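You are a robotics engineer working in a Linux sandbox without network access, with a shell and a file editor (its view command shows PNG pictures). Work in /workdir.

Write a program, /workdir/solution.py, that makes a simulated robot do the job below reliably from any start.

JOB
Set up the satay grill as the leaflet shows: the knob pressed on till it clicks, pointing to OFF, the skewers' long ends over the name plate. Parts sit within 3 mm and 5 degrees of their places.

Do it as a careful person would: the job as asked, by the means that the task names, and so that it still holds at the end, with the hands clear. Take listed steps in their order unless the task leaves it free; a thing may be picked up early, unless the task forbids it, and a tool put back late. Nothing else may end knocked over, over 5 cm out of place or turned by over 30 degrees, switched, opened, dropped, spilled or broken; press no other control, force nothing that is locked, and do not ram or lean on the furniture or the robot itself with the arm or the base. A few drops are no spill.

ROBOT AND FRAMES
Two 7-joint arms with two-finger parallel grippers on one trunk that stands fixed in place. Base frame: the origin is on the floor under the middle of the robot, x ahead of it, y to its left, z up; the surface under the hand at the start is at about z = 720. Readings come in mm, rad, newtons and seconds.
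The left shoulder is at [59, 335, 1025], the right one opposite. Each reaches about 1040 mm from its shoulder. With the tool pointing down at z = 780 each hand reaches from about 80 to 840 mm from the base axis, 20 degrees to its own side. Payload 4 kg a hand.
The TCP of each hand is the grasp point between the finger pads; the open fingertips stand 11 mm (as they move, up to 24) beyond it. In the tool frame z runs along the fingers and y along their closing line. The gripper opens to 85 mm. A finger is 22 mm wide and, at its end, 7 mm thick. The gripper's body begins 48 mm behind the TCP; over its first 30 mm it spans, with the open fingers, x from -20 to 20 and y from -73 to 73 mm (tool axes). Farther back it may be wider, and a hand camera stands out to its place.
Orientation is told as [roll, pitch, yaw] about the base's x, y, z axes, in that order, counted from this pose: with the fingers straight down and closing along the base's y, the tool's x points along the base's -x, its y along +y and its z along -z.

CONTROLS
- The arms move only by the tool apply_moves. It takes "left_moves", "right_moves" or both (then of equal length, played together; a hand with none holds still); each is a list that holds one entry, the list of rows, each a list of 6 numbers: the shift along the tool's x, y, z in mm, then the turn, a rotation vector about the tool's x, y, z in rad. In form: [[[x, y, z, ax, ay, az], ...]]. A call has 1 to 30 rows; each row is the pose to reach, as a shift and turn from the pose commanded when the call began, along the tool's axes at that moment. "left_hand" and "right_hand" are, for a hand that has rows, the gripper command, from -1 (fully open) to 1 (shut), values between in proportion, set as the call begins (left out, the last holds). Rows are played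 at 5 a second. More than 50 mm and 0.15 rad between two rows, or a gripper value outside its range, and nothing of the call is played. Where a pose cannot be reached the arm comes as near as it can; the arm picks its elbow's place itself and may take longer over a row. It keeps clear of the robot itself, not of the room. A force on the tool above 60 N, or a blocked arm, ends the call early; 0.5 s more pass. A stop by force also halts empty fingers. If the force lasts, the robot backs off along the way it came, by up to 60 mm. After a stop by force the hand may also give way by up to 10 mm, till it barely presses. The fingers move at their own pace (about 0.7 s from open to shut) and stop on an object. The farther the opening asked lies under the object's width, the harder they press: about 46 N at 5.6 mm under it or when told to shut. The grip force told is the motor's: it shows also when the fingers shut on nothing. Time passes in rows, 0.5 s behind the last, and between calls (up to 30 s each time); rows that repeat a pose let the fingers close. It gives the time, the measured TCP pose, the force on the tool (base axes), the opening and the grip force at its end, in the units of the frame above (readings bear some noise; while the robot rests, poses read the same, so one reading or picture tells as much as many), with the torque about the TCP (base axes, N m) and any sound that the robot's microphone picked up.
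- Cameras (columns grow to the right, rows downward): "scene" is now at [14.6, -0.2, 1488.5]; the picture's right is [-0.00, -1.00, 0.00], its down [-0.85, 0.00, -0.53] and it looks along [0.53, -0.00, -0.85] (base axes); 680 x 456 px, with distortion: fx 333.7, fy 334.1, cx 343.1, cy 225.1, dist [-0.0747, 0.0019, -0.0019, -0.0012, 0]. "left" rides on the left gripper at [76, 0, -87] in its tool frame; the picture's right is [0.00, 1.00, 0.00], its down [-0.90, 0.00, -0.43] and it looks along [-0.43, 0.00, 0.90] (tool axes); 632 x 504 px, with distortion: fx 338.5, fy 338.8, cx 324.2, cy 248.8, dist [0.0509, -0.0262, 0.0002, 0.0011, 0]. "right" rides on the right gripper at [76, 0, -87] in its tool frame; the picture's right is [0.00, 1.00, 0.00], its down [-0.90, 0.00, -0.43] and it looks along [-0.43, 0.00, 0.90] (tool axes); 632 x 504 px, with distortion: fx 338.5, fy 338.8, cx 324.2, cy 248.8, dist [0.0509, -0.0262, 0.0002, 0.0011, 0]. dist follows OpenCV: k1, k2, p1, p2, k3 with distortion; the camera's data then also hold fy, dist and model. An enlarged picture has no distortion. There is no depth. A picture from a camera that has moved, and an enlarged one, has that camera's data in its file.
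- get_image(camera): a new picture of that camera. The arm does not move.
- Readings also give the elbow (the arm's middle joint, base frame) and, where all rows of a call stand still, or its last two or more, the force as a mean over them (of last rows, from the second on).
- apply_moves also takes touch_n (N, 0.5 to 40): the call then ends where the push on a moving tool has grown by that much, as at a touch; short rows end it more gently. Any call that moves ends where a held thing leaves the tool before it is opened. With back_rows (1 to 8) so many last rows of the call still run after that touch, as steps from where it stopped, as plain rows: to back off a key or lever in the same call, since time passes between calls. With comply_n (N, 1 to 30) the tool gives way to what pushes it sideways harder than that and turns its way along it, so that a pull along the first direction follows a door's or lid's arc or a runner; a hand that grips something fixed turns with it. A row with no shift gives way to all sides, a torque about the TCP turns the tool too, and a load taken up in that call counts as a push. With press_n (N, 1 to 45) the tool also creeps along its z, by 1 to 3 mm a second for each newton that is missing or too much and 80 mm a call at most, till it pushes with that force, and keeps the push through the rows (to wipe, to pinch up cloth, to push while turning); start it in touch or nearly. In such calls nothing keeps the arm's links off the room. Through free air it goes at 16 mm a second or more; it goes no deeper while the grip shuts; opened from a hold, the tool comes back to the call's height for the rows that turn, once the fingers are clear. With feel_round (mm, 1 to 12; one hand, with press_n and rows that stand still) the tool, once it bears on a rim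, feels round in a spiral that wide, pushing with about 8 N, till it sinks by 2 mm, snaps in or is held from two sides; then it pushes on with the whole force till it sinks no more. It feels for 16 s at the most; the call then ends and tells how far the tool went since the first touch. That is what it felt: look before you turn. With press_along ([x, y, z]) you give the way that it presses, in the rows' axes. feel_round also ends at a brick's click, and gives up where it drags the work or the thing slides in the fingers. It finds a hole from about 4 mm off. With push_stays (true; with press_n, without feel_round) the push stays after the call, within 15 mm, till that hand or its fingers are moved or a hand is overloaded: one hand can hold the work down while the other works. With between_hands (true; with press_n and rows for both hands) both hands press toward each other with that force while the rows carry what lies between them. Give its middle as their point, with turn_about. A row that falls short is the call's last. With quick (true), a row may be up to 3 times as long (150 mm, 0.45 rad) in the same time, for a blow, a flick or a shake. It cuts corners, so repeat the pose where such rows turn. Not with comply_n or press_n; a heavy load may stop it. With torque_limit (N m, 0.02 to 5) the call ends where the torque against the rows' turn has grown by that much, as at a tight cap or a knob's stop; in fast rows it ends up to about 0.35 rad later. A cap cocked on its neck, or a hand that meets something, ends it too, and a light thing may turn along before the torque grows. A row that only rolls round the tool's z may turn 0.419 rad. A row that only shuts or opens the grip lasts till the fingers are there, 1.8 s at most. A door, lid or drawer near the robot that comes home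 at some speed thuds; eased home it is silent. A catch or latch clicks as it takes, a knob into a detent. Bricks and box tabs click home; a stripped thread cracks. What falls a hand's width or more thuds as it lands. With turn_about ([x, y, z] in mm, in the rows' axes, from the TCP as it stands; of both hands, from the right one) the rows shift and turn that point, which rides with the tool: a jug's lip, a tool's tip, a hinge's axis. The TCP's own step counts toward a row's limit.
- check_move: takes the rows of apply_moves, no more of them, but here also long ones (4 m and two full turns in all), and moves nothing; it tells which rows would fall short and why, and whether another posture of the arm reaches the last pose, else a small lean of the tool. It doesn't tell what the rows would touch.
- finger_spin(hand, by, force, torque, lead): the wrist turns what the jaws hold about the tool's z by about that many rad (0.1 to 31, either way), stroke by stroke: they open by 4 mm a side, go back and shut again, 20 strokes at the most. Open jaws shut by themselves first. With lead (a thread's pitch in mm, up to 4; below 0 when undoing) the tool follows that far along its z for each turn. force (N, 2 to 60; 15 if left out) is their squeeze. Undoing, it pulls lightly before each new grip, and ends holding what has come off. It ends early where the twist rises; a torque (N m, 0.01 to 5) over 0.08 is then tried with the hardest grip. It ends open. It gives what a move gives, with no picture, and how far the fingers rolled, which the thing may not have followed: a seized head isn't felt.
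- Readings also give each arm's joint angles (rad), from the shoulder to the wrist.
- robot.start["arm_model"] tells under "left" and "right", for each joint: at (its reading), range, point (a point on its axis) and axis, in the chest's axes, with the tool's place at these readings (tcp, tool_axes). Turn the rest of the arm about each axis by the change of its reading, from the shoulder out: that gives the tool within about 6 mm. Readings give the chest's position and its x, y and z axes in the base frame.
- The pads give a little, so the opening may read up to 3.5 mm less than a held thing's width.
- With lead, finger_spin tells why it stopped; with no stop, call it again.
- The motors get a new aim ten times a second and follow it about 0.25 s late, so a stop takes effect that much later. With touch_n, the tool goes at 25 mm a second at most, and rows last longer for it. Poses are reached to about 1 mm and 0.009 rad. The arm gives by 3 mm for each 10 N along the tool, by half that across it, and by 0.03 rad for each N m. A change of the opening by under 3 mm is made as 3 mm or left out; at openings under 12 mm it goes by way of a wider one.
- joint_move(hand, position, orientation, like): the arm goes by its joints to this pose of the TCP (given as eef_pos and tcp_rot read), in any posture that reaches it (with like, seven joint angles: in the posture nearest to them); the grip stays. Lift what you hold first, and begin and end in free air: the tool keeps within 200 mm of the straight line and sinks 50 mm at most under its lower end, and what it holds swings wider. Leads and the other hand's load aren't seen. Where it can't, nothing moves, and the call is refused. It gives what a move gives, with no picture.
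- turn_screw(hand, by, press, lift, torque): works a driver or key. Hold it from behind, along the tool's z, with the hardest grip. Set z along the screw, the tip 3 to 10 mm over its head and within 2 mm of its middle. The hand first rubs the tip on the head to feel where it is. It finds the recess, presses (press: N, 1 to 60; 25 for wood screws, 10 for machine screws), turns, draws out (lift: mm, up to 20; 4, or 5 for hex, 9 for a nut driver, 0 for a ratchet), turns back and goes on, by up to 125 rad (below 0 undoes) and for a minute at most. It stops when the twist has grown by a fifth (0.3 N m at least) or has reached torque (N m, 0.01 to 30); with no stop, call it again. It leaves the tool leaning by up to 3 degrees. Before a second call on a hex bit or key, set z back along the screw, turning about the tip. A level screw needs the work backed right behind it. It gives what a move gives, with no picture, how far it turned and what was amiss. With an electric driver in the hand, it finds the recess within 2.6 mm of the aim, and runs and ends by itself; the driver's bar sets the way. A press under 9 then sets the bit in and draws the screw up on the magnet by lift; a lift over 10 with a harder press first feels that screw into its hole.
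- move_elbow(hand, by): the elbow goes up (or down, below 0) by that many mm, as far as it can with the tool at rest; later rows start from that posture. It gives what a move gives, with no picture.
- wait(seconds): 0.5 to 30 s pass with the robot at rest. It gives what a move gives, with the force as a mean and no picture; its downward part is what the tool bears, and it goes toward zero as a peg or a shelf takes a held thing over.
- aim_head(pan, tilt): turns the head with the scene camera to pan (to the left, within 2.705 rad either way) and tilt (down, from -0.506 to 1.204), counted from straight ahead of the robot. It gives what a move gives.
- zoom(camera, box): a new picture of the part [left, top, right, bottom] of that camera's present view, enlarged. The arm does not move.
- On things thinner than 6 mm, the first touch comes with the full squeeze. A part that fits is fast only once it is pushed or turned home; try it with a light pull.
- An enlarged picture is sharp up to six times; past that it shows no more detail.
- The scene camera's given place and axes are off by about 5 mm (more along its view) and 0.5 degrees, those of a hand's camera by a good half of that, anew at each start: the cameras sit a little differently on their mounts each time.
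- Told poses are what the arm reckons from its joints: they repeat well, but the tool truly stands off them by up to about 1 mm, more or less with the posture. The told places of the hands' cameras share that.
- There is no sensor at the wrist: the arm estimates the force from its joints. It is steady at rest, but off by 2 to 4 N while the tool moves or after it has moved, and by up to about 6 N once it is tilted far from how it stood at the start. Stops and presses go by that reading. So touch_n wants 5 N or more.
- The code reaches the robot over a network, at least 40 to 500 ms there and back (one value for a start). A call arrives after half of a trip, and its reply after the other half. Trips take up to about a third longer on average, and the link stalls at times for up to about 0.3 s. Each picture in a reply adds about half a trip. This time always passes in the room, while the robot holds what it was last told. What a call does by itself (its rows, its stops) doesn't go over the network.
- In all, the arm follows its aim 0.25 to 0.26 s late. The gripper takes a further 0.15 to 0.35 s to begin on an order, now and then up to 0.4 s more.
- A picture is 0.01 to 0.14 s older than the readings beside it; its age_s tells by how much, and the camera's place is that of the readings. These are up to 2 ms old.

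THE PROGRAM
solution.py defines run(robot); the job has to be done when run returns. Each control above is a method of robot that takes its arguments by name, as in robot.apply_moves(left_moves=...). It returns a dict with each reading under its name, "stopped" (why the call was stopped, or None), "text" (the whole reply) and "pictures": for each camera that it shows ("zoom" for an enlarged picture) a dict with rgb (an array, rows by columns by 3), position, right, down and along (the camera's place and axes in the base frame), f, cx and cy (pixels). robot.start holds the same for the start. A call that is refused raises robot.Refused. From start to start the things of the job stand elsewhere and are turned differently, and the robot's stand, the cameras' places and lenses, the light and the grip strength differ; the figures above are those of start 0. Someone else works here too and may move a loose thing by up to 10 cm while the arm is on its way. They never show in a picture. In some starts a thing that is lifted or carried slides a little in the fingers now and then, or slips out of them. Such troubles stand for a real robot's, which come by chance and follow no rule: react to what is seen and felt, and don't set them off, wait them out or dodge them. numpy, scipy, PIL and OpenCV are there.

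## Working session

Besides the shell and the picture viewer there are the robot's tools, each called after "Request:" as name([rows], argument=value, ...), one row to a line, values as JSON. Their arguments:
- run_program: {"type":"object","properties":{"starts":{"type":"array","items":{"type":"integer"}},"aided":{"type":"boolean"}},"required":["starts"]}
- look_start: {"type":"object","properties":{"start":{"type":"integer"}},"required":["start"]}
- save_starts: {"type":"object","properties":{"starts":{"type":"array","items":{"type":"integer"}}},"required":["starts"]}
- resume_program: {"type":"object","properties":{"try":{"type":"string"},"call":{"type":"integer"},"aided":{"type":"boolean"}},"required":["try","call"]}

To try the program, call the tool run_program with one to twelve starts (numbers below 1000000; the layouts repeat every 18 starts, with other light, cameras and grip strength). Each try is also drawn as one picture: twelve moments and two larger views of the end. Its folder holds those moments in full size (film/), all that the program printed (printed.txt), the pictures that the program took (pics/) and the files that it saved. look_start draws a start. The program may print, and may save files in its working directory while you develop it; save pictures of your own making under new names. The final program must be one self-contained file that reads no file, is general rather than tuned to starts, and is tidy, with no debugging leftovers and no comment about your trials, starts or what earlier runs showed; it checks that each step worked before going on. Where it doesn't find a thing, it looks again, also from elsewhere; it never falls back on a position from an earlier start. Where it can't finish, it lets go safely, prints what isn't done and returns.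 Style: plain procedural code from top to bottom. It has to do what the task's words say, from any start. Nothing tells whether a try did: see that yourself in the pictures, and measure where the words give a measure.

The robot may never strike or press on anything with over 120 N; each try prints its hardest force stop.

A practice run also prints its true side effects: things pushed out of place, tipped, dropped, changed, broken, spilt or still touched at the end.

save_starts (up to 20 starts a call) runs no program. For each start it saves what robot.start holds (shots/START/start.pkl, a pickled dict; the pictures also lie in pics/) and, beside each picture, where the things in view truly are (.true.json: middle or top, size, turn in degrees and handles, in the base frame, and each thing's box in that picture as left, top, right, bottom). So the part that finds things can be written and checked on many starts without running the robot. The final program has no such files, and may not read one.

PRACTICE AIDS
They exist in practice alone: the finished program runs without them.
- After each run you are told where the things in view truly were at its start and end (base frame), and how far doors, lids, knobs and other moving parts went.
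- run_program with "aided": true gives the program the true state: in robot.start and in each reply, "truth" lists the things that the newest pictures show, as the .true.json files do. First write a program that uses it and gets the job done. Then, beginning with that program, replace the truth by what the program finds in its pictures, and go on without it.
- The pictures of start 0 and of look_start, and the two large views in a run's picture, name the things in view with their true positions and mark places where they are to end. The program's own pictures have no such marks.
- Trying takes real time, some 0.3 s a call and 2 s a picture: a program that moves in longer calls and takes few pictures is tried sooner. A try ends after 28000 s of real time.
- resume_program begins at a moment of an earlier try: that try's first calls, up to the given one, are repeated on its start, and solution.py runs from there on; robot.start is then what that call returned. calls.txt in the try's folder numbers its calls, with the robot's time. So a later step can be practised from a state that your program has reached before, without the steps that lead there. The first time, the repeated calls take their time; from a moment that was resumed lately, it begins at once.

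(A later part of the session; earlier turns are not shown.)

```bash
cd /workdir; cat dev/p0_head.py dev/p1_solid.py dev/p2_shapes.py
```

```text
import functools
import itertools
import re

import numpy as np
import cv2
from scipy.ndimage import grey_dilation
from scipy.optimize import least_squares
from scipy.spatial.transform import Rotation


# ---------------------------------------------------------------- geometry

def turn(axis, degrees):
    axis = np.eye(3)['xyz'.index(axis)] if isinstance(axis, str) else unit(axis)
    return Rotation.from_rotvec(axis * np.radians(degrees)).as_matrix()


def unit(v):
    v = np.asarray(v, float)
    return v / np.maximum(np.linalg.norm(v, axis=-1, keepdims=True), 1e-12)


def frame(place=(0, 0, 0), axes=None):
    pose = np.eye(4)
    pose[:3, 3] = place
    if axes is not None:
        pose[:3, :3] = axes
    return pose


def inverse(pose):
    return frame(-pose[:3, :3].T @ pose[:3, 3], pose[:3, :3].T)


def carry(pose, points):
    return np.asarray(points, float) @ pose[:3, :3].T + pose[:3, 3]


def shifted(pose, by):
    return frame(pose[:3, 3] + by, pose[:3, :3])


def nudged(pose, step):
    """The pose shifted by step[:3] and turned about its own origin by the rotation vector step[3:]."""
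    return frame(pose[:3, 3] + step[:3], Rotation.from_rotvec(step[3:]).as_matrix() @ pose[:3, :3])


def difference(pose, origin):
    """The step that nudges origin into pose."""
    spin = Rotation.from_matrix(pose[:3, :3] @ origin[:3, :3].T).as_rotvec()
    return np.r_[pose[:3, 3] - origin[:3, 3], spin]


def heading(pose):
    return np.degrees(np.arctan2(pose[1, 0], pose[0, 0]))


def roll_of(pose):
    return np.degrees(np.arctan2(pose[2, 1], pose[2, 2]))


def angle_between(a, b):
    return np.degrees(np.arccos(np.clip(unit(a) @ unit(b), -1, 1)))


# ---------------------------------------------------------------- building shapes from convex solids

def loft(rings, paint=None, hides=True, traced=True):
    """A convex solid through rings of equally many corners: its face planes and its edges with their two faces."""
    rings = np.asarray(rings, float)
    middle = rings.mean((0, 1))

    def planes_of(faces):
        centre = faces.mean(-2, keepdims=True)
        normal = unit(np.cross(faces - centre, np.roll(faces, -1, -2) - centre).sum(-2))
        normal *= np.sign((normal * (centre[..., 0, :] - middle)).sum(-1, keepdims=True))
        return np.concatenate([normal, -(normal * centre[..., 0, :]).sum(-1, keepdims=True)], -1)

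    before = np.roll(rings, 1, 1)
    sides = planes_of(np.stack([before[:-1], rings[:-1], rings[1:], before[1:]], 2))
    caps = planes_of(rings[[0, -1]])
    bands = np.concatenate([caps[:1, None] + 0 * sides[:1], sides, caps[1:, None] + 0 * sides[:1]])[..., :3]
    round_edges = np.stack([before, rings, bands[:-1], bands[1:]], 2)
    long_edges = np.stack([rings[:-1], rings[1:], bands[1:-1], np.roll(bands[1:-1], -1, 1)], 2)
    return dict(planes=np.concatenate([caps, sides.reshape(-1, 4)]), corners=rings.reshape(-1, 3),
                edges=np.concatenate([round_edges, long_edges]).reshape(-1, 4, 3), paint=paint, hides=hides, traced=traced)


def ring(outline, axis, at):
    return np.insert(np.asarray(outline, float), 'xyz'.index(axis), at, axis=1)


def prism(outline, axis, start, end, **more):
    return loft([ring(outline, axis, start), ring(outline, axis, end)], **more)


def rectangle(xs, ys, radius=0):
    """An outline, with rounded corners if a radius is given."""
    (x0, x1), (y0, y1) = sorted(xs), sorted(ys)
    centres = [(x1 - radius, y1 - radius), (x0 + radius, y1 - radius), (x0 + radius, y0 + radius), (x1 - radius, y0 + radius)]
    angles = np.radians([0, 30, 60, 90] if radius else [0])
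    return np.array([(x + radius * np.cos(a + k * np.pi / 2), y + radius * np.sin(a + k * np.pi / 2))
                     for k, (x, y) in enumerate(centres) for a in angles])


def circle(x, y, radius, n):
    angles = np.arange(n) * 2 * np.pi / n
    return np.c_[x + radius * np.cos(angles), y + radius * np.sin(angles)]


def block(xs, ys, zs, **more):
    return prism(rectangle(xs, ys), 'z', *zs, **more)


def rounded_block(xs, ys, zs, radius, **more):
    """A block whose upright and top edges are rounded."""
    rings = [ring(rectangle(xs, ys, radius), 'z', zs[0])]
    for a in np.radians([0, 30, 60, 85]):
        inset = radius * (1 - np.cos(a))
        outline = rectangle((xs[0] + inset, xs[1] - inset), (ys[0] + inset, ys[1] - inset), radius - inset)
        rings.append(ring(outline, 'z', zs[1] - radius * (1 - np.sin(a))))
    return loft(rings, **more)


def round_solid(axis, centre, profile, n, **more):
    """A solid of revolution; the profile lists (place along the axis, radius)."""
    return loft([ring(circle(*centre, radius, n), axis, at) for at, radius in profile], **more)


def mark(outline, z, paint=None):
    """A flat printed figure or the mouth of a hole, facing up."""
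    corners = ring(outline, 'z', z)
    edges = [[a, b, (0, 0, 1), (0, 0, 1)] for a, b in zip(np.roll(corners, 1, 0), corners)]
    return dict(planes=None, edges=np.array(edges, float), corners=corners, paint=paint, hides=False, traced=True)


def points_along(edges, spacing):
    """Evenly spaced points on the edges: each point's edge, its place and the length that it stands for."""
    length = np.linalg.norm(edges[:, 1] - edges[:, 0], axis=1)
    counts = np.where(length > 0.3, np.ceil(length / spacing), 0).astype(int)
    index = np.repeat(np.arange(len(edges)), counts)
    part = (np.arange(len(index)) - np.repeat(np.cumsum(counts) - counts, counts) + 0.5) / counts[index]
    return index, edges[index, 0] + part[:, None] * (edges[index, 1] - edges[index, 0]), length[index] / counts[index]


def shape(solids, spacing):
    """Solids joined into one shape, with points along those edges that can show in a picture."""
    edges = np.concatenate([s['edges'] for s in solids if s['traced']])
    owner = np.concatenate([[i] * len(s['edges']) for i, s in enumerate(solids) if s['traced']])
    index, points, length = points_along(edges, spacing)
    keep = np.ones(len(index), bool)
    for i, solid in enumerate(solids):
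        if solid['hides']:
            normals = solid['planes'][:, :3].T
            heights = points @ normals + solid['planes'][:, 3]
            flush = (np.abs(heights) < 0.02) & (np.maximum(edges[index, 2] @ normals, edges[index, 3] @ normals) > 0.98)
            outside = heights.max(1)
            keep &= (owner[index] == i) | (outside > 0.02) | ((outside > -0.05) & ~flush.any(1))
    index = index[keep]
    a, b = edges[index, 2], edges[index, 3]
    printed = np.array([s['planes'] is None for s in solids])[owner[index]]
    bodies = [s for s in solids if s['hides']]
    hull = np.concatenate([np.r_[s['corners'], points_along(s['edges'], 4 * spacing)[1]] for s in bodies])
    hull = hull[np.unique(np.round(hull / spacing), axis=0, return_index=True)[1]]
    return dict(points=points[keep], along=unit(edges[index, 1] - edges[index, 0]), faces=(a, b),
                length=length[keep], sharp=printed | ((a * b).sum(1) < 0.8), solids=solids,
                planes=np.concatenate([s['planes'] for s in bodies]).astype(np.float32),
                starts=np.cumsum([0] + [len(s['planes']) for s in bodies[:-1]]),
                hull=hull, box=np.array([hull.min(0), hull.max(0)]), radius=np.linalg.norm(hull, axis=1).max())


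def distances(model, pose, points, within=25):
    """About how far each point is from the shape (below 0: inside), up to a limit."""
    points = carry(inverse(pose), points)
    near = ((points > model['box'][0] - within) & (points < model['box'][1] + within)).all(1)
    result = np.full(len(points), float(within))
    if near.any():
        heights = points[near].astype(np.float32) @ model['planes'][:, :3].T + model['planes'][:, 3]
        result[near] = np.minimum(np.maximum.reduceat(heights, model['starts'], axis=1).min(1), within)
    return result


def clearance(model, pose, others):
    """The least gap between a shape and some others, each given with its pose."""
    points = carry(pose, model['hull'])
    gap = 25
    for other, where in others:
        gap = min(gap, distances(other, where, points).min(), distances(model, pose, carry(where, other['hull'])).min())
    return gap


# ---------------------------------------------------------------- the kit, in mm
# Grill frame: the middle of the firebox, on the board; x from the name plate to the back, y away from the console.
# Part frames: x along the part's grip, z up as the part is fitted.

BOARD_LEVEL = 735
WALL = -516
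TABLE = (-255, 400), (WALL, 480), (-60, -15)
BOARD = (-215, 115), (-466, 414), (-15, 0)
PLATTER = (-205, 105), (200, 410), (0, 4)
LEAFLET = 118, 130


def grill_shape():
    solids = [rounded_block((-104.5, 104.5), (-210.8, -133.5), (13.5, 80), 4.4, paint='red'),
              mark(rectangle((-99.5, 10), (-205.9, -138.3)), 80.1, paint='black'),
              mark([(-23.2, -176.6), (-11.2, -172.2), (-23.2, -167.8)], 80.2),
              round_solid('z', (-60, -172.2), [(80, 3), (90, 3), (92, 2)], 12),
              round_solid('z', (0, -115), [(36, 4), (45, 4), (48, 2.5)], 12),
              block((-55, 55), (-130, 130), (12, 20))]
    solids += [mark(rectangle((x, x + 3.9), (-195.9, -148.2)), 80.1) for x in 22.1 + 14.05 * np.arange(6)]
    for s in (-1, 1):
        solids += [block((-55, 55), (s * 130, s * 133), (12, 85)),
                   block((s * 55, s * 58), (-133, 133), (12, 82.5)),
                   block((s * 55, s * 69), (-133, 133), (82.5, 85), paint='steel'),
                   block((s * 43, s * 55), (-130, 130), (55.3, 58)),
                   prism([(s * 130, 20), (s * 100, 20), (s * 100, 28.5), (s * 104.2, 36), (s * 130, 36)], 'x', -20, 20),
                   block((s * 40.5, s * 46), (-100, 100), (20, 28), traced=False),
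                   block((s * 9, s * 14), (110, 122), (36, 55), traced=False)]
        solids += [prism([(y - 3, 58), (y + 3, 58), (y + 3, 62), (y, 68), (y - 3, 62)], 'x', s * 44, s * 55)
                   for y in (-126, -42, 42, 126)]
        solids += [round_solid('z', (s * 62, y), [(85, 2.5), (96, 2.5), (98, 1.5)], 12) for y in (-124.1, 124.1)]
    return shape(solids, 3)


def bench_shape():
    """What the hands keep off: board, table, platter, burner rests, the wall beside them and the leaflet behind."""
    solids = [block(*TABLE), block(*BOARD), block(*PLATTER),
              block((-500, 500), (-600, WALL), (-60, 900)),
              prism([(LEAFLET[0], -15), (230, 300), (400, 300), (400, -15)], 'y', WALL, LEAFLET[1])]
    solids += [block((-196 + s * 9, -196 + s * 18), (y - 6, y + 6), (0, 23)) for s in (-1, 1) for y in (-36, 104)]
    return shape(solids, 6)


def liner_shape():
    solids = [loft([ring(rectangle((-98, 98), (-38, 38), 5.8), 'z', 0), ring(rectangle((-99.1, 99.1), (-39.1, 39.1), 5.8), 'z', 10.1)], hides=False),
              rounded_block((-39.4, 39.4), (-5.9, 5.9), (1.5, 17.8), 1, paint='steel'),
              block((-96, 96), (-36, 36), (0.2, 1.5), paint='steel', traced=False)]
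    for s in (-1, 1):
        solids += [block((-94, 94), (s * 37, s * 37.8), (0.2, 9.5), traced=False),
                   block((s * 97, s * 97.8), (-34, 34), (0.2, 9.5), traced=False)]
    return shape(solids, 2)


def burner_shape():
    solids = [round_solid('x', (0, 0), [(-123.3, 8), (113, 8)], 24, paint='steel'),
              round_solid('z', (115, 0), [(-13.9, 9.45), (6.5, 9.45), (7.5, 9), (8, 8)], 24, paint='brass')]
    solids += [mark(circle(x, 0, 1.3, 6), 8.1) for x in 95.1 - 7.51 * np.arange(27)]
    return shape(solids, 2)


def tent_shape():
    solids = [rounded_block((-16, 16), (-3, 3), (15, 32), 1, paint='steel')]
    for s in (-1, 1):
        solids += [block((-38.1, 38.1), (s * 42, s * 54.1), (0, 2.1), paint='steel'),
                   prism([(0, 14.7), (s * 42, 0), (s * 42, 2.1), (0, 16.8)], 'x', -38.1, 38.1, paint='steel')]
    return shape(solids, 2)


def rail_shape(paint):
    solids = [block((-117, 117), (-5, 5), (0, 16), paint=paint)]
    solids += [prism([(x - 16.9, 16), (x + 16.9, 16), (x + 9.1, 26), (x - 9.1, 26)], 'y', -3, 3, paint=paint) for x in range(-76, 77, 38)]
    for s in (-1, 1):
        solids += [block((s * 117, s * 131), (-6.45, 6.45), (0, 7.7)),
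                   mark(circle(s * 124.1, 0, 3.15, 14), 7.75),
                   prism([(s * 97.2, 16), (s * 117, 16), (s * 117, 26), (s * 105, 26)], 'y', -3, 3, paint=paint)]
    return shape(solids, 2)


def knob_shape():
    return shape([round_solid('z', (0, 0), [(0, 18), (13, 18)], 32, paint='black'),
                  rounded_block((-17.5, 17.5), (-5.95, 5.95), (12, 28), 2, paint='black'),
                  mark([(1.8, -3.9), (16.5, 0), (1.8, 3.9)], 28.4, paint='white')], 1)


def skewer_shape():
    """The origin is the middle of the meat; the long end points along x."""
    return shape([round_solid('x', (0, 0), [(-76.5, 0.3), (-67, 1.75), (115.2, 1.75)], 12, paint='bamboo'),
                  round_solid('x', (0, 0), [(-43, 4), (-38, 8.5), (32, 8.5), (43, 3)], 12, paint='meat', traced=False)], 2)


def fingertip(opening):
    """How far the fingertips stand beyond the TCP."""
    return np.sqrt(57.15 ** 2 - (opening / 2 - 5.8) ** 2) - 32.4


@functools.lru_cache(maxsize=None)
def hand_shape(opening):
    """The gripper with its linkage, camera and wrist, in the tool frame."""
    tip, y = fingertip(opening), opening / 2
    swing = np.arcsin(36.7 / 57.15) - np.arcsin((y - 5.8) / 57.15)
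    knuckle = np.array([30.6, -82.8]) + 31.8 * np.array([np.cos(swing - 0.13), np.sin(swing - 0.13)])
    joint = np.array([y + 25.7, tip - 51.2])
    out = 7 * unit((joint - knuckle)[::-1] * (1, -1))
    link = [joint + out, joint + (0, 7), (y, tip - 46), (12, -83), (31, -92), knuckle - (0, 7), knuckle + (6, -3), knuckle + out]
    link = cv2.convexHull(np.array(link, np.float32))[:, 0]
    solids = [prism([(-20, -48), (20, -48), (40, -80), (-40, -80)], 'x', -15, 15, traced=False),
              block((-38, 38), (-43, 43), (-140, -80), traced=False),
              block((62, 94), (-16, 16), (-120, -80), traced=False),
              block((0, 90), (-48, 48), (-195, -155), traced=False),
              round_solid('z', (0, 0), [(-340, 47), (-140, 47)], 8, traced=False)]
    for s in (-1, 1):
        solids += [prism(rectangle((-10.7, 10.7), (tip - 39.7, tip), 4), 'y', s * y, s * (y + 6.75)),
                   prism([(s * (y + 6.8), tip - 6), (s * (y + 12.5), tip - 8), (s * (y + 14.5), tip - 44), (s * (y + 6.8), tip - 44)], 'x', -7.5, 7.5, traced=False),
                   prism(link * (s, 1), 'x', -13, 13, traced=False),
                   prism([(s * (y + 1), tip - 52), (s * (y + 14), tip - 47), (s * 19, -76), (s * 6, -80)], 'x', -19.5, 19.5, traced=False)]
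    return shape(solids, 1.5)


SHAPES = dict(grill=grill_shape(), bench=bench_shape(), liner=liner_shape(), burner=burner_shape(), tent=tent_shape(),
              rail=rail_shape('steel'), knob=knob_shape(), skewer=skewer_shape())
# A rail on its side mirrors the wood and the red console in its flank.
SHAPES.update(fallen_burner=SHAPES['burner'], fallen_rail=rail_shape('mirror'), leaning_rail=rail_shape('mirror'))
```

```bash
cd /workdir; cat dev/p3_edge.py dev/p4_search.py
```

```text
# ---------------------------------------------------------------- pictures and edges

RANDOM = np.random.default_rng(0)


def make_view(picture, mount=None, gain=1):
    """A picture brightened by the gain and freed of distortion, with its camera; mount is the camera's true pose as seen from its told pose."""
    told = frame(picture['position'], np.column_stack([picture['right'], picture['down'], picture['along']]))
    told[:3, :3] = Rotation.from_matrix(told[:3, :3]).as_matrix()
    rgb = np.asarray(picture['rgb'], np.float32) * np.float32(gain)
    lens = np.array([[picture['f'], 0, picture['cx']], [0, picture.get('fy', picture['f']), picture['cy']], [0, 0, 1]])
    if np.any(picture.get('dist')):
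        bent, dist, size = lens, np.array(picture['dist'], float), rgb.shape[1::-1]
        lens = cv2.getOptimalNewCameraMatrix(bent, dist, size, 0)[0]
        maps = cv2.initUndistortRectifyMap(bent, dist, None, lens, size, cv2.CV_32FC1)
        rgb = cv2.remap(rgb, *maps, cv2.INTER_LANCZOS4, borderMode=cv2.BORDER_REPLICATE).clip(0, None)
    red, green, blue = cv2.split(np.log(cv2.GaussianBlur(rgb, (0, 0), 0.6) + 24))
    tones = cv2.merge([(red + green + blue) / 3, 1.2 * (red - blue), 1.2 * (red + blue) - 2.4 * green])
    tones[..., 1:] = cv2.GaussianBlur(tones[..., 1:], (0, 0), 0.6)
    grey = np.abs(tones[..., 1:]).max(-1) < 0.22
    if grey.mean() > 0.01:
        tones[..., 1:] -= np.median(tones[grey, 1:], axis=0)
    return dict(told=told, pose=told if mount is None else told @ mount, lens=lens, rgb=rgb, tones=tones, blockers=[])


def project(view, points):
    """Pixels and depths of points."""
    seen = carry(inverse(view['pose']), points) @ view['lens'].T
    return seen[..., :2] / np.maximum(seen[..., 2:], 1), seen[..., 2]


def in_picture(view, pixels, depth, margin=3):
    height, width = view['rgb'].shape[:2]
    return (depth > 20) & (pixels > margin).all(-1) & (pixels < (width - 1 - margin, height - 1 - margin)).all(-1)


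def hidden_by(model, pose, eye, points, slack=0.4):
    """Which points the shape hides from the eye."""
    back = inverse(pose)
    eye, points = carry(back, eye), carry(back, points)
    rays = eye - points
    length = np.linalg.norm(rays, axis=1)
    rays /= length[:, None]
    hidden = np.zeros(len(points), bool)
    near = np.linalg.norm(np.cross(points, rays), axis=1) < model['radius']
    if near.any():
        normals = model['planes'][:, :3].T
        gap = points[near].astype(np.float32) @ normals + model['planes'][:, 3] + 0.05
        rate = rays[near].astype(np.float32) @ normals
        rate[rate == 0] = 1e-9
        cut = -gap / rate
        enter = np.maximum.reduceat(np.where(rate < 0, cut, -1e9), model['starts'], axis=1)
        leave = np.minimum.reduceat(np.where(rate > 0, cut, 1e9), model['starts'], axis=1)
        hidden[near] = (np.maximum(enter, slack) < np.minimum(leave, length[near, None] - 30)).any(1)
    return hidden


def outline_points(view, model, pose, others=()):
    """The shape's edge points that show in the view."""
    eye = view['pose'][:3, 3]
    sight = unit(carry(inverse(pose), eye) - model['points'])
    a, b = [(sight * face).sum(1) for face in model['faces']]
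    shows = (a * b < 0) | (model['sharp'] & (np.minimum(a, b) > 0))
    shows &= np.abs((sight * model['along']).sum(1)) < 0.97
    index = np.flatnonzero(shows)
    points = carry(pose, model['points'][index])
    index = index[in_picture(view, *project(view, points))]
    for blocker, where in [(model, pose), *view['blockers'], *others]:
        if len(index):
            index = index[~hidden_by(blocker, where, eye, carry(pose, model['points'][index]))]
    return index


def pixel_frames(view, model, pose, index):
    """For edge points: place, pixel, and the edge's direction and normal in the picture."""
    points = carry(pose, model['points'][index])
    pixels = project(view, points)[0]
    along = unit(project(view, points + 0.1 * model['along'][index] @ pose[:3, :3].T)[0] - pixels)
    return points, pixels, along, along[:, ::-1] * (1, -1)


def shares(lengths, along):
    """Weights for edge points by which the few edges across a long part count as much as the many along it."""
    common = ((along @ ((along.T * lengths) @ along)) * along).sum(1) / lengths.sum()
    weights = lengths / (common + 0.06)
    return weights * lengths.sum() / weights.sum()


def sample(image, pixels):
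    pixels = pixels.astype(np.float32)
    flat = pixels.reshape(len(pixels), -1, 2)
    values = cv2.remap(image, flat[..., 0], flat[..., 1], cv2.INTER_LINEAR, borderMode=cv2.BORDER_REPLICATE)
    return values.reshape(pixels.shape[:-1] + image.shape[2:])


def edge_peaks(view, pixels, along, normal, reach):
    """The picture's edges that run along a model edge, at half-pixel steps across it: offsets, trust and strength."""
    offsets = np.arange(-2 * int(np.ceil(reach)) - 3, 2 * int(np.ceil(reach)) + 4) / 2
    line = pixels[:, None] + offsets[:, None] * normal[:, None]
    strips = [sample(view['tones'], line + k * along[:, None]) for k in (-1.5, 0, 1.5)]
    mean = sum(strips) / 3
    across = np.linalg.norm(mean[:, 4:] - mean[:, :-4], axis=-1) / 2
    lengthwise = np.linalg.norm(strips[2] - strips[0], axis=-1)[:, 3:-3] / 3
    before, middle, after = across[:, :-2], across[:, 1:-1], across[:, 2:]
    clean = np.maximum(middle - 1.2 * lengthwise, 0) * (middle >= before) * (middle > after)
    fine = np.clip(0.25 * (before - after) / np.minimum(before - 2 * middle + after, -1e-6), -0.3, 0.3)
    return offsets[3:-3] + fine, clean ** 2 / (clean ** 2 + 0.025 ** 2), middle


def nearest_edges(view, pixels, along, normal, reach):
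    """For each point the offset of the likeliest edge within reach, and the trust in it."""
    offsets, trust, strength = edge_peaks(view, pixels, along, normal, reach)
    best = np.arange(len(pixels)), (trust * (0.15 + strength) ** 0.5 * np.exp(-(offsets / reach) ** 2)).argmax(1)
    return offsets[best], trust[best]


def edge_slopes(view, pose, points, normal):
    """How many pixels the points move across their edges as the pose is nudged."""
    pixels = project(view, points)[0]
    slopes = np.stack([((project(view, points + 0.05 * e)[0] - pixels) * normal).sum(1) / 0.05 for e in np.eye(3)], 1)
    return np.c_[slopes, np.cross(points - pose[:3, 3], slopes)]


def doubt_axes(pose, doubt):
    """The nudges that stand for a doubt given in mm and degrees along the pose's own axes."""
    return np.kron(np.eye(2), pose[:3, :3]) * np.r_[doubt[:3], np.radians(doubt[3:])]


def sweep(views, model, pose, doubt, others=()):
    """The pose within the doubt whose edges meet most of the pictures' edges."""
    axes, rows, peaks, lengths = doubt_axes(pose, doubt), [], [], []
    for view in views:
        index = outline_points(view, model, pose, others)
        index = index[::1 + len(index) // 400]
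        if len(index) > 3:
            points, pixels, along, normal = pixel_frames(view, model, pose, index)
            rows.append(edge_slopes(view, pose, points, normal) @ axes)
            peaks.append(edge_peaks(view, pixels, along, normal, 32)[1])
            lengths.append(shares(model['length'][index], along))
    if not rows:
        return pose
    rows, peaks, lengths = map(np.concatenate, (rows, peaks, lengths))
    scale, tries = np.linalg.norm(rows, axis=1).mean(), np.zeros((1, 6))
    for spread in (1.2, 0.5, 0.2, 0.08):
        tries = np.r_[tries, tries[RANDOM.integers(len(tries), size=2000)] + spread * RANDOM.normal(size=(2000, 6))]
        width = np.clip(0.5 * spread * scale, 1.2, 4)
        wide = grey_dilation(peaks, structure=-(np.arange(-8, 9)[None] / 2 / width) ** 2)
        cells = np.clip(np.rint(2 * tries @ rows.T).astype(int) + 64, 0, 128)
        merit = wide[np.arange(len(rows)), cells] @ lengths / max(lengths.sum(), 100) - 0.006 * (tries ** 2).sum(1)
        tries = tries[np.argsort(-merit)[:60]]
    return nudged(pose, axes @ tries[0])


def refine(views, model, pose, doubt, others=(), expected=None):
    """Pull a nearly right pose onto the pictures' edges; the doubt ties it to the expected one."""
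    expected = pose if expected is None else expected
    axes = doubt_axes(expected, doubt)
    tie = np.linalg.inv(axes @ axes.T)
    shown = [outline_points(view, model, pose, others) for view in views]
    for reach in (3, 2.5, 2, 1.5, 1.2, 1.2):
        stiffness, pull = tie.copy(), tie @ difference(expected, pose)
        for view, index in zip(views, shown):
            if len(index) > 3:
                points, pixels, along, normal = pixel_frames(view, model, pose, index)
                rows = edge_slopes(view, pose, points, normal)
                miss, trust = nearest_edges(view, pixels, along, normal, reach)
                share = model['length'][index] / max(model['length'][index].sum(), 100)
                weight = 200 * share * trust / (1 + (2 * miss / reach) ** 2) ** 2
                stiffness += rows.T @ (rows * weight[:, None])
                pull += rows.T @ (weight * miss)
        pose = nudged(pose, np.linalg.solve(stiffness, pull))
    return pose


def align(views, model, pose, doubt, others=()):
    """Fit a pose that is known within the doubt to the pictures."""
    return refine(views, model, sweep(views, model, pose, doubt, others), doubt, others, pose)


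def agreement(views, model, pose, others=()):
    """The share of the shape's visible edges that the pictures bear out, and their length in mm.
    Any straight line passes for an edge along the shape, so those across it have to be borne out as well."""
    found, total = np.zeros(2), np.zeros(2)
    for view in views:
        index = outline_points(view, model, pose, others)
        if len(index) > 3:
            _, pixels, along, normal = pixel_frames(view, model, pose, index)
            miss, trust = nearest_edges(view, pixels, along, normal, 2)
            weights = np.array([shares(model['length'][index], along), model['length'][index] * (1 - model['along'][index, 0] ** 2)])
            found += weights @ (trust * np.exp(-(miss / 1.1) ** 2))
            total += weights.sum(1)
    share = found[0] / max(total[0], 1)
    return min(share, 1.2 * (found[1] + 20 * share) / (total[1] + 20)), total[0]


# ---------------------------------------------------------------- searching pictures for things

# The middle and the spread of each paint, as brightness, red against blue, and purple against green.
PAINTS = dict(steel=((4.95, 0.03, 0), (1.1, 0.22, 0.2)), black=((3.8, 0, 0), (0.75, 0.22, 0.2)), white=((5.5, 0, 0), (0.7, 0.3, 0.25)),
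              brass=((5.0, 1.3, -0.55), (0.8, 0.6, 0.4)), red=((4.7, 1.2, 0.65), (0.8, 0.65, 0.45)),
              meat=((5.1, 0.9, -0.18), (0.65, 0.3, 0.25)), bamboo=((5.3, 0.35, -0.35), (0.6, 0.28, 0.25)),
              mirror=((4.9, 0.17, 0.12), (1.15, 0.48, 0.25)))
USUAL_BRIGHTNESS = 87
SYMMETRIC = ('liner', 'tent', 'rail')
RESTING_HEIGHT = dict(burner=24, skewer=9, fallen_burner=9.5, fallen_rail=6.3, leaning_rail=4.5)
RESTING_ROLL = dict(fallen_burner=90, fallen_rail=101, leaning_rail=45)
# Moves that leave a shape looking much the same: any roll of the tube, a shift of the rail by whole teeth.
LOOKALIKES = dict(burner=[frame(axes=turn('x', roll)) for roll in range(30, 360, 30)],
                  rail=[frame((38 * teeth, 0, 0)) for teeth in (-3, -2, -1, 1, 2, 3)])
LEVEL = (2, 2, 0.7, 0.2, 0.2, 1.5)
TILTED = (2, 2, 2.5, 3, 3, 2)


@functools.lru_cache(maxsize=None)
def cues(kind):
    """What shows of a shape from above: pairs of points along its edges, and each paint's points with their weight."""
    model, choice, rest = SHAPES[kind], np.random.default_rng(1).choice, frame(axes=turn('x', RESTING_ROLL.get(kind, 0)))
    above = dict(pose=frame((0, 0, 500), turn('x', 180)), lens=np.array([[1, 0, 9], [0, 1, 9], [0, 0, 1]]), rgb=np.zeros((19, 19)), blockers=[])
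    index = outline_points(above, model, rest)
    weights = np.cumsum(shares(model['length'][index], unit(carry(rest, model['along'][index])[:, :2])))
    index = index[np.searchsorted(weights, (np.arange(72) + 0.5) / 72 * weights[-1])]
    solids = sorted((s for s in model['solids'] if s['paint']), key=lambda s: s['corners'][:, 2].max())
    labels = np.zeros((1000, 1000), np.uint8)
    for k, solid in enumerate(solids):
        cv2.fillConvexPoly(labels, cv2.convexHull(np.rint(2 * solid['corners'][:, :2] + 500).astype(np.int32)), k + 1)
    heights, paints = np.array([0] + [s['corners'][:, 2].mean() for s in solids]), {}
    for paint in sorted({s['paint'] for s in solids}):
        area = np.isin(labels, [k + 1 for k, s in enumerate(solids) if s['paint'] == paint]).astype(np.uint8)
        rows, columns = np.nonzero(cv2.erode(area, np.ones((4, 4), np.uint8)))
        some = choice(len(rows), 8 + int(len(rows) ** 0.3))
        paints[paint] = np.c_[columns[some] / 2 - 250, rows[some] / 2 - 250, heights[labels[rows[some], columns[some]]]], len(rows) ** 0.25
    return (model['points'][index], model['points'][index] + 0.5 * model['along'][index]), paints


def open_area(view, others):
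    """1 for the pixels that neither the hand nor one of the other things covers."""
    mask = np.ones(view['rgb'].shape[:2], np.float32)
    for model, pose in [*view['blockers'], *others]:
        for solid in model['solids']:
            pixels, depth = project(view, carry(pose, solid['corners']))
            if depth.min() > 10:
                cv2.fillConvexPoly(mask, cv2.convexHull(np.rint(pixels).astype(np.int32)), 0)
    return mask


def paint_map(view, paint):
    middle, spread = np.float32(PAINTS[paint])
    return 1 / (1 + (((view['tones'] - middle) / spread) ** 2).sum(-1) ** 2)


def edge_map(view, blur):
    """The picture's edges as blurred vectors of their doubled direction, at most 1 long."""
    across, down = [cv2.Sobel(view['tones'], cv2.CV_32F, dx, 1 - dx) / 8 for dx in (1, 0)]
    field = cv2.merge([(down ** 2 - across ** 2).sum(-1), -2 * (across * down).sum(-1)])
    field = cv2.GaussianBlur(field / (np.linalg.norm(field, axis=-1, keepdims=True) + 0.04 ** 2), (0, 0), blur) * np.hypot(1, 0.7 * blur)
    return field / np.maximum(np.linalg.norm(field, axis=-1, keepdims=True), 1)


def pixels_of(view, poses, points):
    """The pixels of a shape's points in many poses, as complex numbers."""
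    camera = (view['lens'] @ inverse(view['pose'])[:3] @ poses).astype(np.float32)
    seen = camera[..., :3] @ points.T.astype(np.float32) + camera[..., 3:]
    return (seen[:, 0] + 1j * seen[:, 1]) / np.maximum(seen[:, 2], 1)


def values_at(image, pixels):
    return cv2.remap(image, pixels.real.copy(), pixels.imag.copy(), cv2.INTER_LINEAR)


def batches(poses):
    return np.array_split(poses, 1 + len(poses) // 4000)


def paint_shares(views, masks, kind, poses):
    """For many poses: how well the pictures show the shape's paints where they should be."""
    total = weights = 0
    for paint, (points, weight) in cues(kind)[1].items():
        sums = 0
        for view, mask in zip(views, masks):
            image = cv2.merge([paint_map(view, paint) * mask, mask])
            sums += np.concatenate([values_at(image, pixels_of(view, some, points)).mean(1) for some in batches(poses)])
        total, weights = total + weight * np.log(0.1 + 0.9 * (sums[:, 0] + 0.05) / np.maximum(sums[:, 1] + 0.1, 0.6)), weights + weight
    return np.exp(total / weights)


def edge_shares(views, masks, kind, poses, blur, stride=1):
    """For many poses: how well the pictures show the shape's edges, within a blur in mm."""
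    sums = 0
    for view, mask in zip(views, masks):
        scale = view['lens'][0, 0] / np.linalg.norm(poses[:, :3, 3] - view['pose'][:3, 3], axis=1).mean()
        image, found = np.dstack([edge_map(view, max(blur * scale, 0.7)) * mask[..., None], mask]), []
        for some in batches(poses):
            pixels, beside = [pixels_of(view, some, points[::stride]) for points in cues(kind)[0]]
            values, doubled = values_at(image, pixels), (beside - pixels) ** 2
            along = np.maximum(values[..., 0] * doubled.real + values[..., 1] * doubled.imag, 0) / (np.abs(doubled) + 1e-9)
            found.append(np.c_[along.mean(1), values[..., 2].mean(1)])
        sums += np.concatenate(found)
    return sums[:, 0] / np.maximum(sums[:, 1], 0.6)


def merits(views, masks, kind, poses, blur, stride=1):
    return (0.2 + edge_shares(views, masks, kind, poses, blur, stride)) * paint_shares(views, masks, kind, poses)


def distinct(kind, poses, scores, count):
    """The best poses, leaving out those much like a better one."""
    kept, order = [], np.argsort(-scores)
    fold = 2 if kind in SYMMETRIC else 1
    headings = np.exp(1j * fold * np.arctan2(poses[:, 1, 0], poses[:, 0, 0]))
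    while len(order) and len(kept) < count:
        kept.append(order[0])
        apart = np.linalg.norm(poses[order, :2, 3] - poses[order[0], :2, 3], axis=1) > 15
        order = order[apart | (np.abs(headings[order] - headings[order[0]]) > 0.6)]
    return poses[kept]


def anneal(views, masks, kind, poses, spread):
    """Improve each pose by ever smaller random steps (mm, degrees) about the shape's middle; also gives their merits."""
    middle = frame(SHAPES[kind]['box'].mean(0))
    for size in (1, 0.8, 0.6, 0.4, 0.25, 0.15):
        steps = size * RANDOM.normal(size=(len(poses), 160, 6)) * spread
        steps[:, 0] = 0
        tries = np.repeat(poses @ middle, 160, axis=0)
        tries[:, :3, 3] += steps[..., :3].reshape(-1, 3)
        tries[:, :3, :3] = Rotation.from_rotvec(np.radians(steps[..., 3:].reshape(-1, 3))).as_matrix() @ tries[:, :3, :3]
        tries = tries @ inverse(middle)
        scores = merits(views, masks, kind, tries, 2.5 * size).reshape(len(poses), -1)
        poses = tries.reshape(len(poses), -1, 4, 4)[np.arange(len(poses)), scores.argmax(1)]
    return poses, scores.max(1)


def sunk(kind, pose, others):
    """Whether the shape would reach into the grill's body."""
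    return any(distances(model, where, carry(pose, SHAPES[kind]['hull'])).min() < -4.5 for model, where in others if model is SHAPES['grill'])


def likeness(views, kind, pose, others):
    """How surely the pictures show the shape in this pose, from 0 to 1; paint that the other things hide doesn't count."""
    if kind.endswith('rail'):
        kind = 'fallen_rail' if abs(roll_of(pose)) > 25 else 'rail'
    points = carry(pose, np.concatenate([points for points, _ in cues(kind)[1].values()]))
    masks = [open_area(view, ()) for view in views]
    for (view, mask), (model, where) in itertools.product(zip(views, masks), others):
        for x, y in project(view, points[hidden_by(model, where, view['pose'][:3, 3], points, 4)])[0]:
            cv2.circle(mask, (round(x), round(y)), 2, 0, -1)
    edges, length = agreement(views, SHAPES[kind], pose, others)
    return edges * paint_shares(views, masks, kind, pose[None])[0] * min(1, length / 80) * (0.7 if sunk(kind, pose, others) else 1)


def grid(middle, within, step):
    """Places on a level square."""
    x, y = np.meshgrid(*[np.arange(-within, within + 1, step)] * 2)
    return np.c_[x.ravel(), y.ravel(), np.zeros(x.size)] + middle


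def spread_over(places, poses):
    """Each of the poses shifted by each of the places."""
    result = np.tile(poses, (len(places), 1, 1))
    result[:, :3, 3] += np.repeat(places, len(poses), axis=0)
    return result


def turned(kind, middle=0, within=180):
    """Level poses at the origin, turned in steps that suit the shape's size."""
    within = min(within, 90) if kind in SYMMETRIC else within
    count = np.ceil(within * SHAPES[kind]['radius'] / 600)
    rest = turn('x', RESTING_ROLL.get(kind, 0))
    return np.array([frame(axes=turn('z', middle + within * k / count) @ rest) for k in np.arange(-count, count)])


def lying(kind, middle, within):
    """Unturned poses, in the bench's frame, of the shape lying on the table, the board or the platter near a place."""
    places = grid(middle, within, 5)
    places[:, 2] = np.nan
    for xs, ys, zs in (TABLE, BOARD, PLATTER):
        places[((places[:, :2] > (xs[0], ys[0])) & (places[:, :2] < (xs[1], ys[1]))).all(1), 2] = zs[1]
    places = places[np.isfinite(places[:, 2]) & ((places[:, 0] < LEAFLET[0]) | (places[:, 1] > LEAFLET[1]))]
    return spread_over(places, [frame((0, 0, RESTING_HEIGHT.get(kind, 0)))])


def tipped(kind, middle, within):
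    """Poses, in the bench's frame, in which the shape has tipped over an edge of the board near a place."""
    leaning, poses = [], []
    for level in turned(kind):
        reach = carry(level, SHAPES[kind]['hull'])[:, 0].max()
        for over in reach * np.array([0.1, 0.35, 0.7]):
            tilt = np.degrees(np.arcsin(min(-BOARD[2][0] / (over + reach), 0.8)))
            leaning.append(frame(axes=turn('y', tilt)) @ shifted(level, (over, 0, RESTING_HEIGHT.get(kind, 0))))
    corners = ring(rectangle(*BOARD[:2]), 'z', 0)
    for k in range(4):
        edge = np.linspace(corners[k - 1], corners[k], int(np.linalg.norm(corners[k] - corners[k - 1]) / 5))
        poses.append(spread_over(edge[np.abs(edge - middle)[:, :2].max(1) < within], frame(axes=turn('z', 90 * k)) @ leaning))
    return np.concatenate(poses)


def painted(views, masks, kind, poses):
    """Those poses in which some view shows the shape's main paint at its middle."""
    paint, (points, _) = max(cues(kind)[1].items(), key=lambda item: item[1][1])
    middles, shown = poses[:, :3, 3] + points[:, 2].mean() * poses[:, :3, 2], np.zeros(len(poses), bool)
    for view, mask in zip(views, masks):
        pixels, depth = project(view, middles)
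        inside = in_picture(view, pixels, depth)
        shown[inside] |= cv2.dilate(paint_map(view, paint) * mask, np.ones((5, 5)))[tuple(pixels[inside, ::-1].astype(int).T)] > 0.4
    return poses[shown]


def apart(kind, fits, others, count):
    """The best of the fits (likeness, pose), leaving out those in the place of a better one or of a like thing among the others."""
    model, result = SHAPES[kind.split('_')[-1]], []
    middle = model['box'].mean(0)
    known = [carry(where, middle) for other, where in others if other is model]
    for score, pose in sorted(fits, key=lambda fit: -fit[0]):
        if all(np.linalg.norm(carry(pose, middle) - place) > 10 for place in known) and clearance(model, pose, [(model, better) for _, better in result]) > -1:
            result.append((score, pose))
            known.append(carry(pose, middle))
    return result[:count]


def best_lookalike(views, kind, fit, others):
    """The fit, or else a pose that looks much the same but explains clearly more of the pictures' edges."""
    def evidence(pose):
        share, length = agreement(views, SHAPES[kind], pose, others)
        return (share - 0.25) * length

    moves = LOOKALIKES.get(kind.split('_')[-1], ())
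    rivals = [align(views, SHAPES[kind], fit[1] @ move, (1.5, 1.5, 1.5, 8, 0.7, 0.7), others) for move in moves]
    rival = max((pose for pose in rivals if not sunk(kind, pose, others)), key=evidence, default=fit[1])
    return (likeness(views, kind, rival, others), rival) if evidence(rival) > 1.15 * max(evidence(fit[1]), 0) + 10 else fit


def best_fits(views, kind, level, tilted, others, count=1):
    """The shape fitted near level and near tilted poses, as (likeness, pose), the best first; the other things may hide it."""
    model, fits = SHAPES[kind], []
    for poses, doubt, handicap in ((level, LEVEL, 0), (tilted, TILTED, 0.15 if kind == 'skewer' else 0.06)):
        for pose in poses:
            pose = align(views, model, pose, doubt * np.repeat([1, max(1, 80 / model['radius'])], 3), others)
            fits.append((likeness(views, kind, pose, others) - handicap, pose))
    return apart(kind, [best_lookalike(views, kind, fit, others) for fit in apart(kind, fits, others, count)], others, count)


def search(views, masks, kind, poses, others, count=1):
    """The best fits of the shape in any of the level poses or tilted near them."""
    if not len(poses):
        return []
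    poses = poses[np.argsort(-merits(views, masks, kind, poses, 3.5, 5))[:6000]]
    poses = distinct(kind, poses, merits(views, masks, kind, poses, 3), 12 + 4 * count)
    swing = 250 / SHAPES[kind]['radius']
    level = distinct(kind, *anneal(views, masks, kind, poses, (3, 3, 0, 0, 0, swing)), 1 + 2 * count)
    tilted = distinct(kind, *anneal(views, masks, kind, level, (4, 4, 4, 3 + swing, 3 + swing, swing)), count)
    return best_fits(views, kind, level, tilted, others, count)
```

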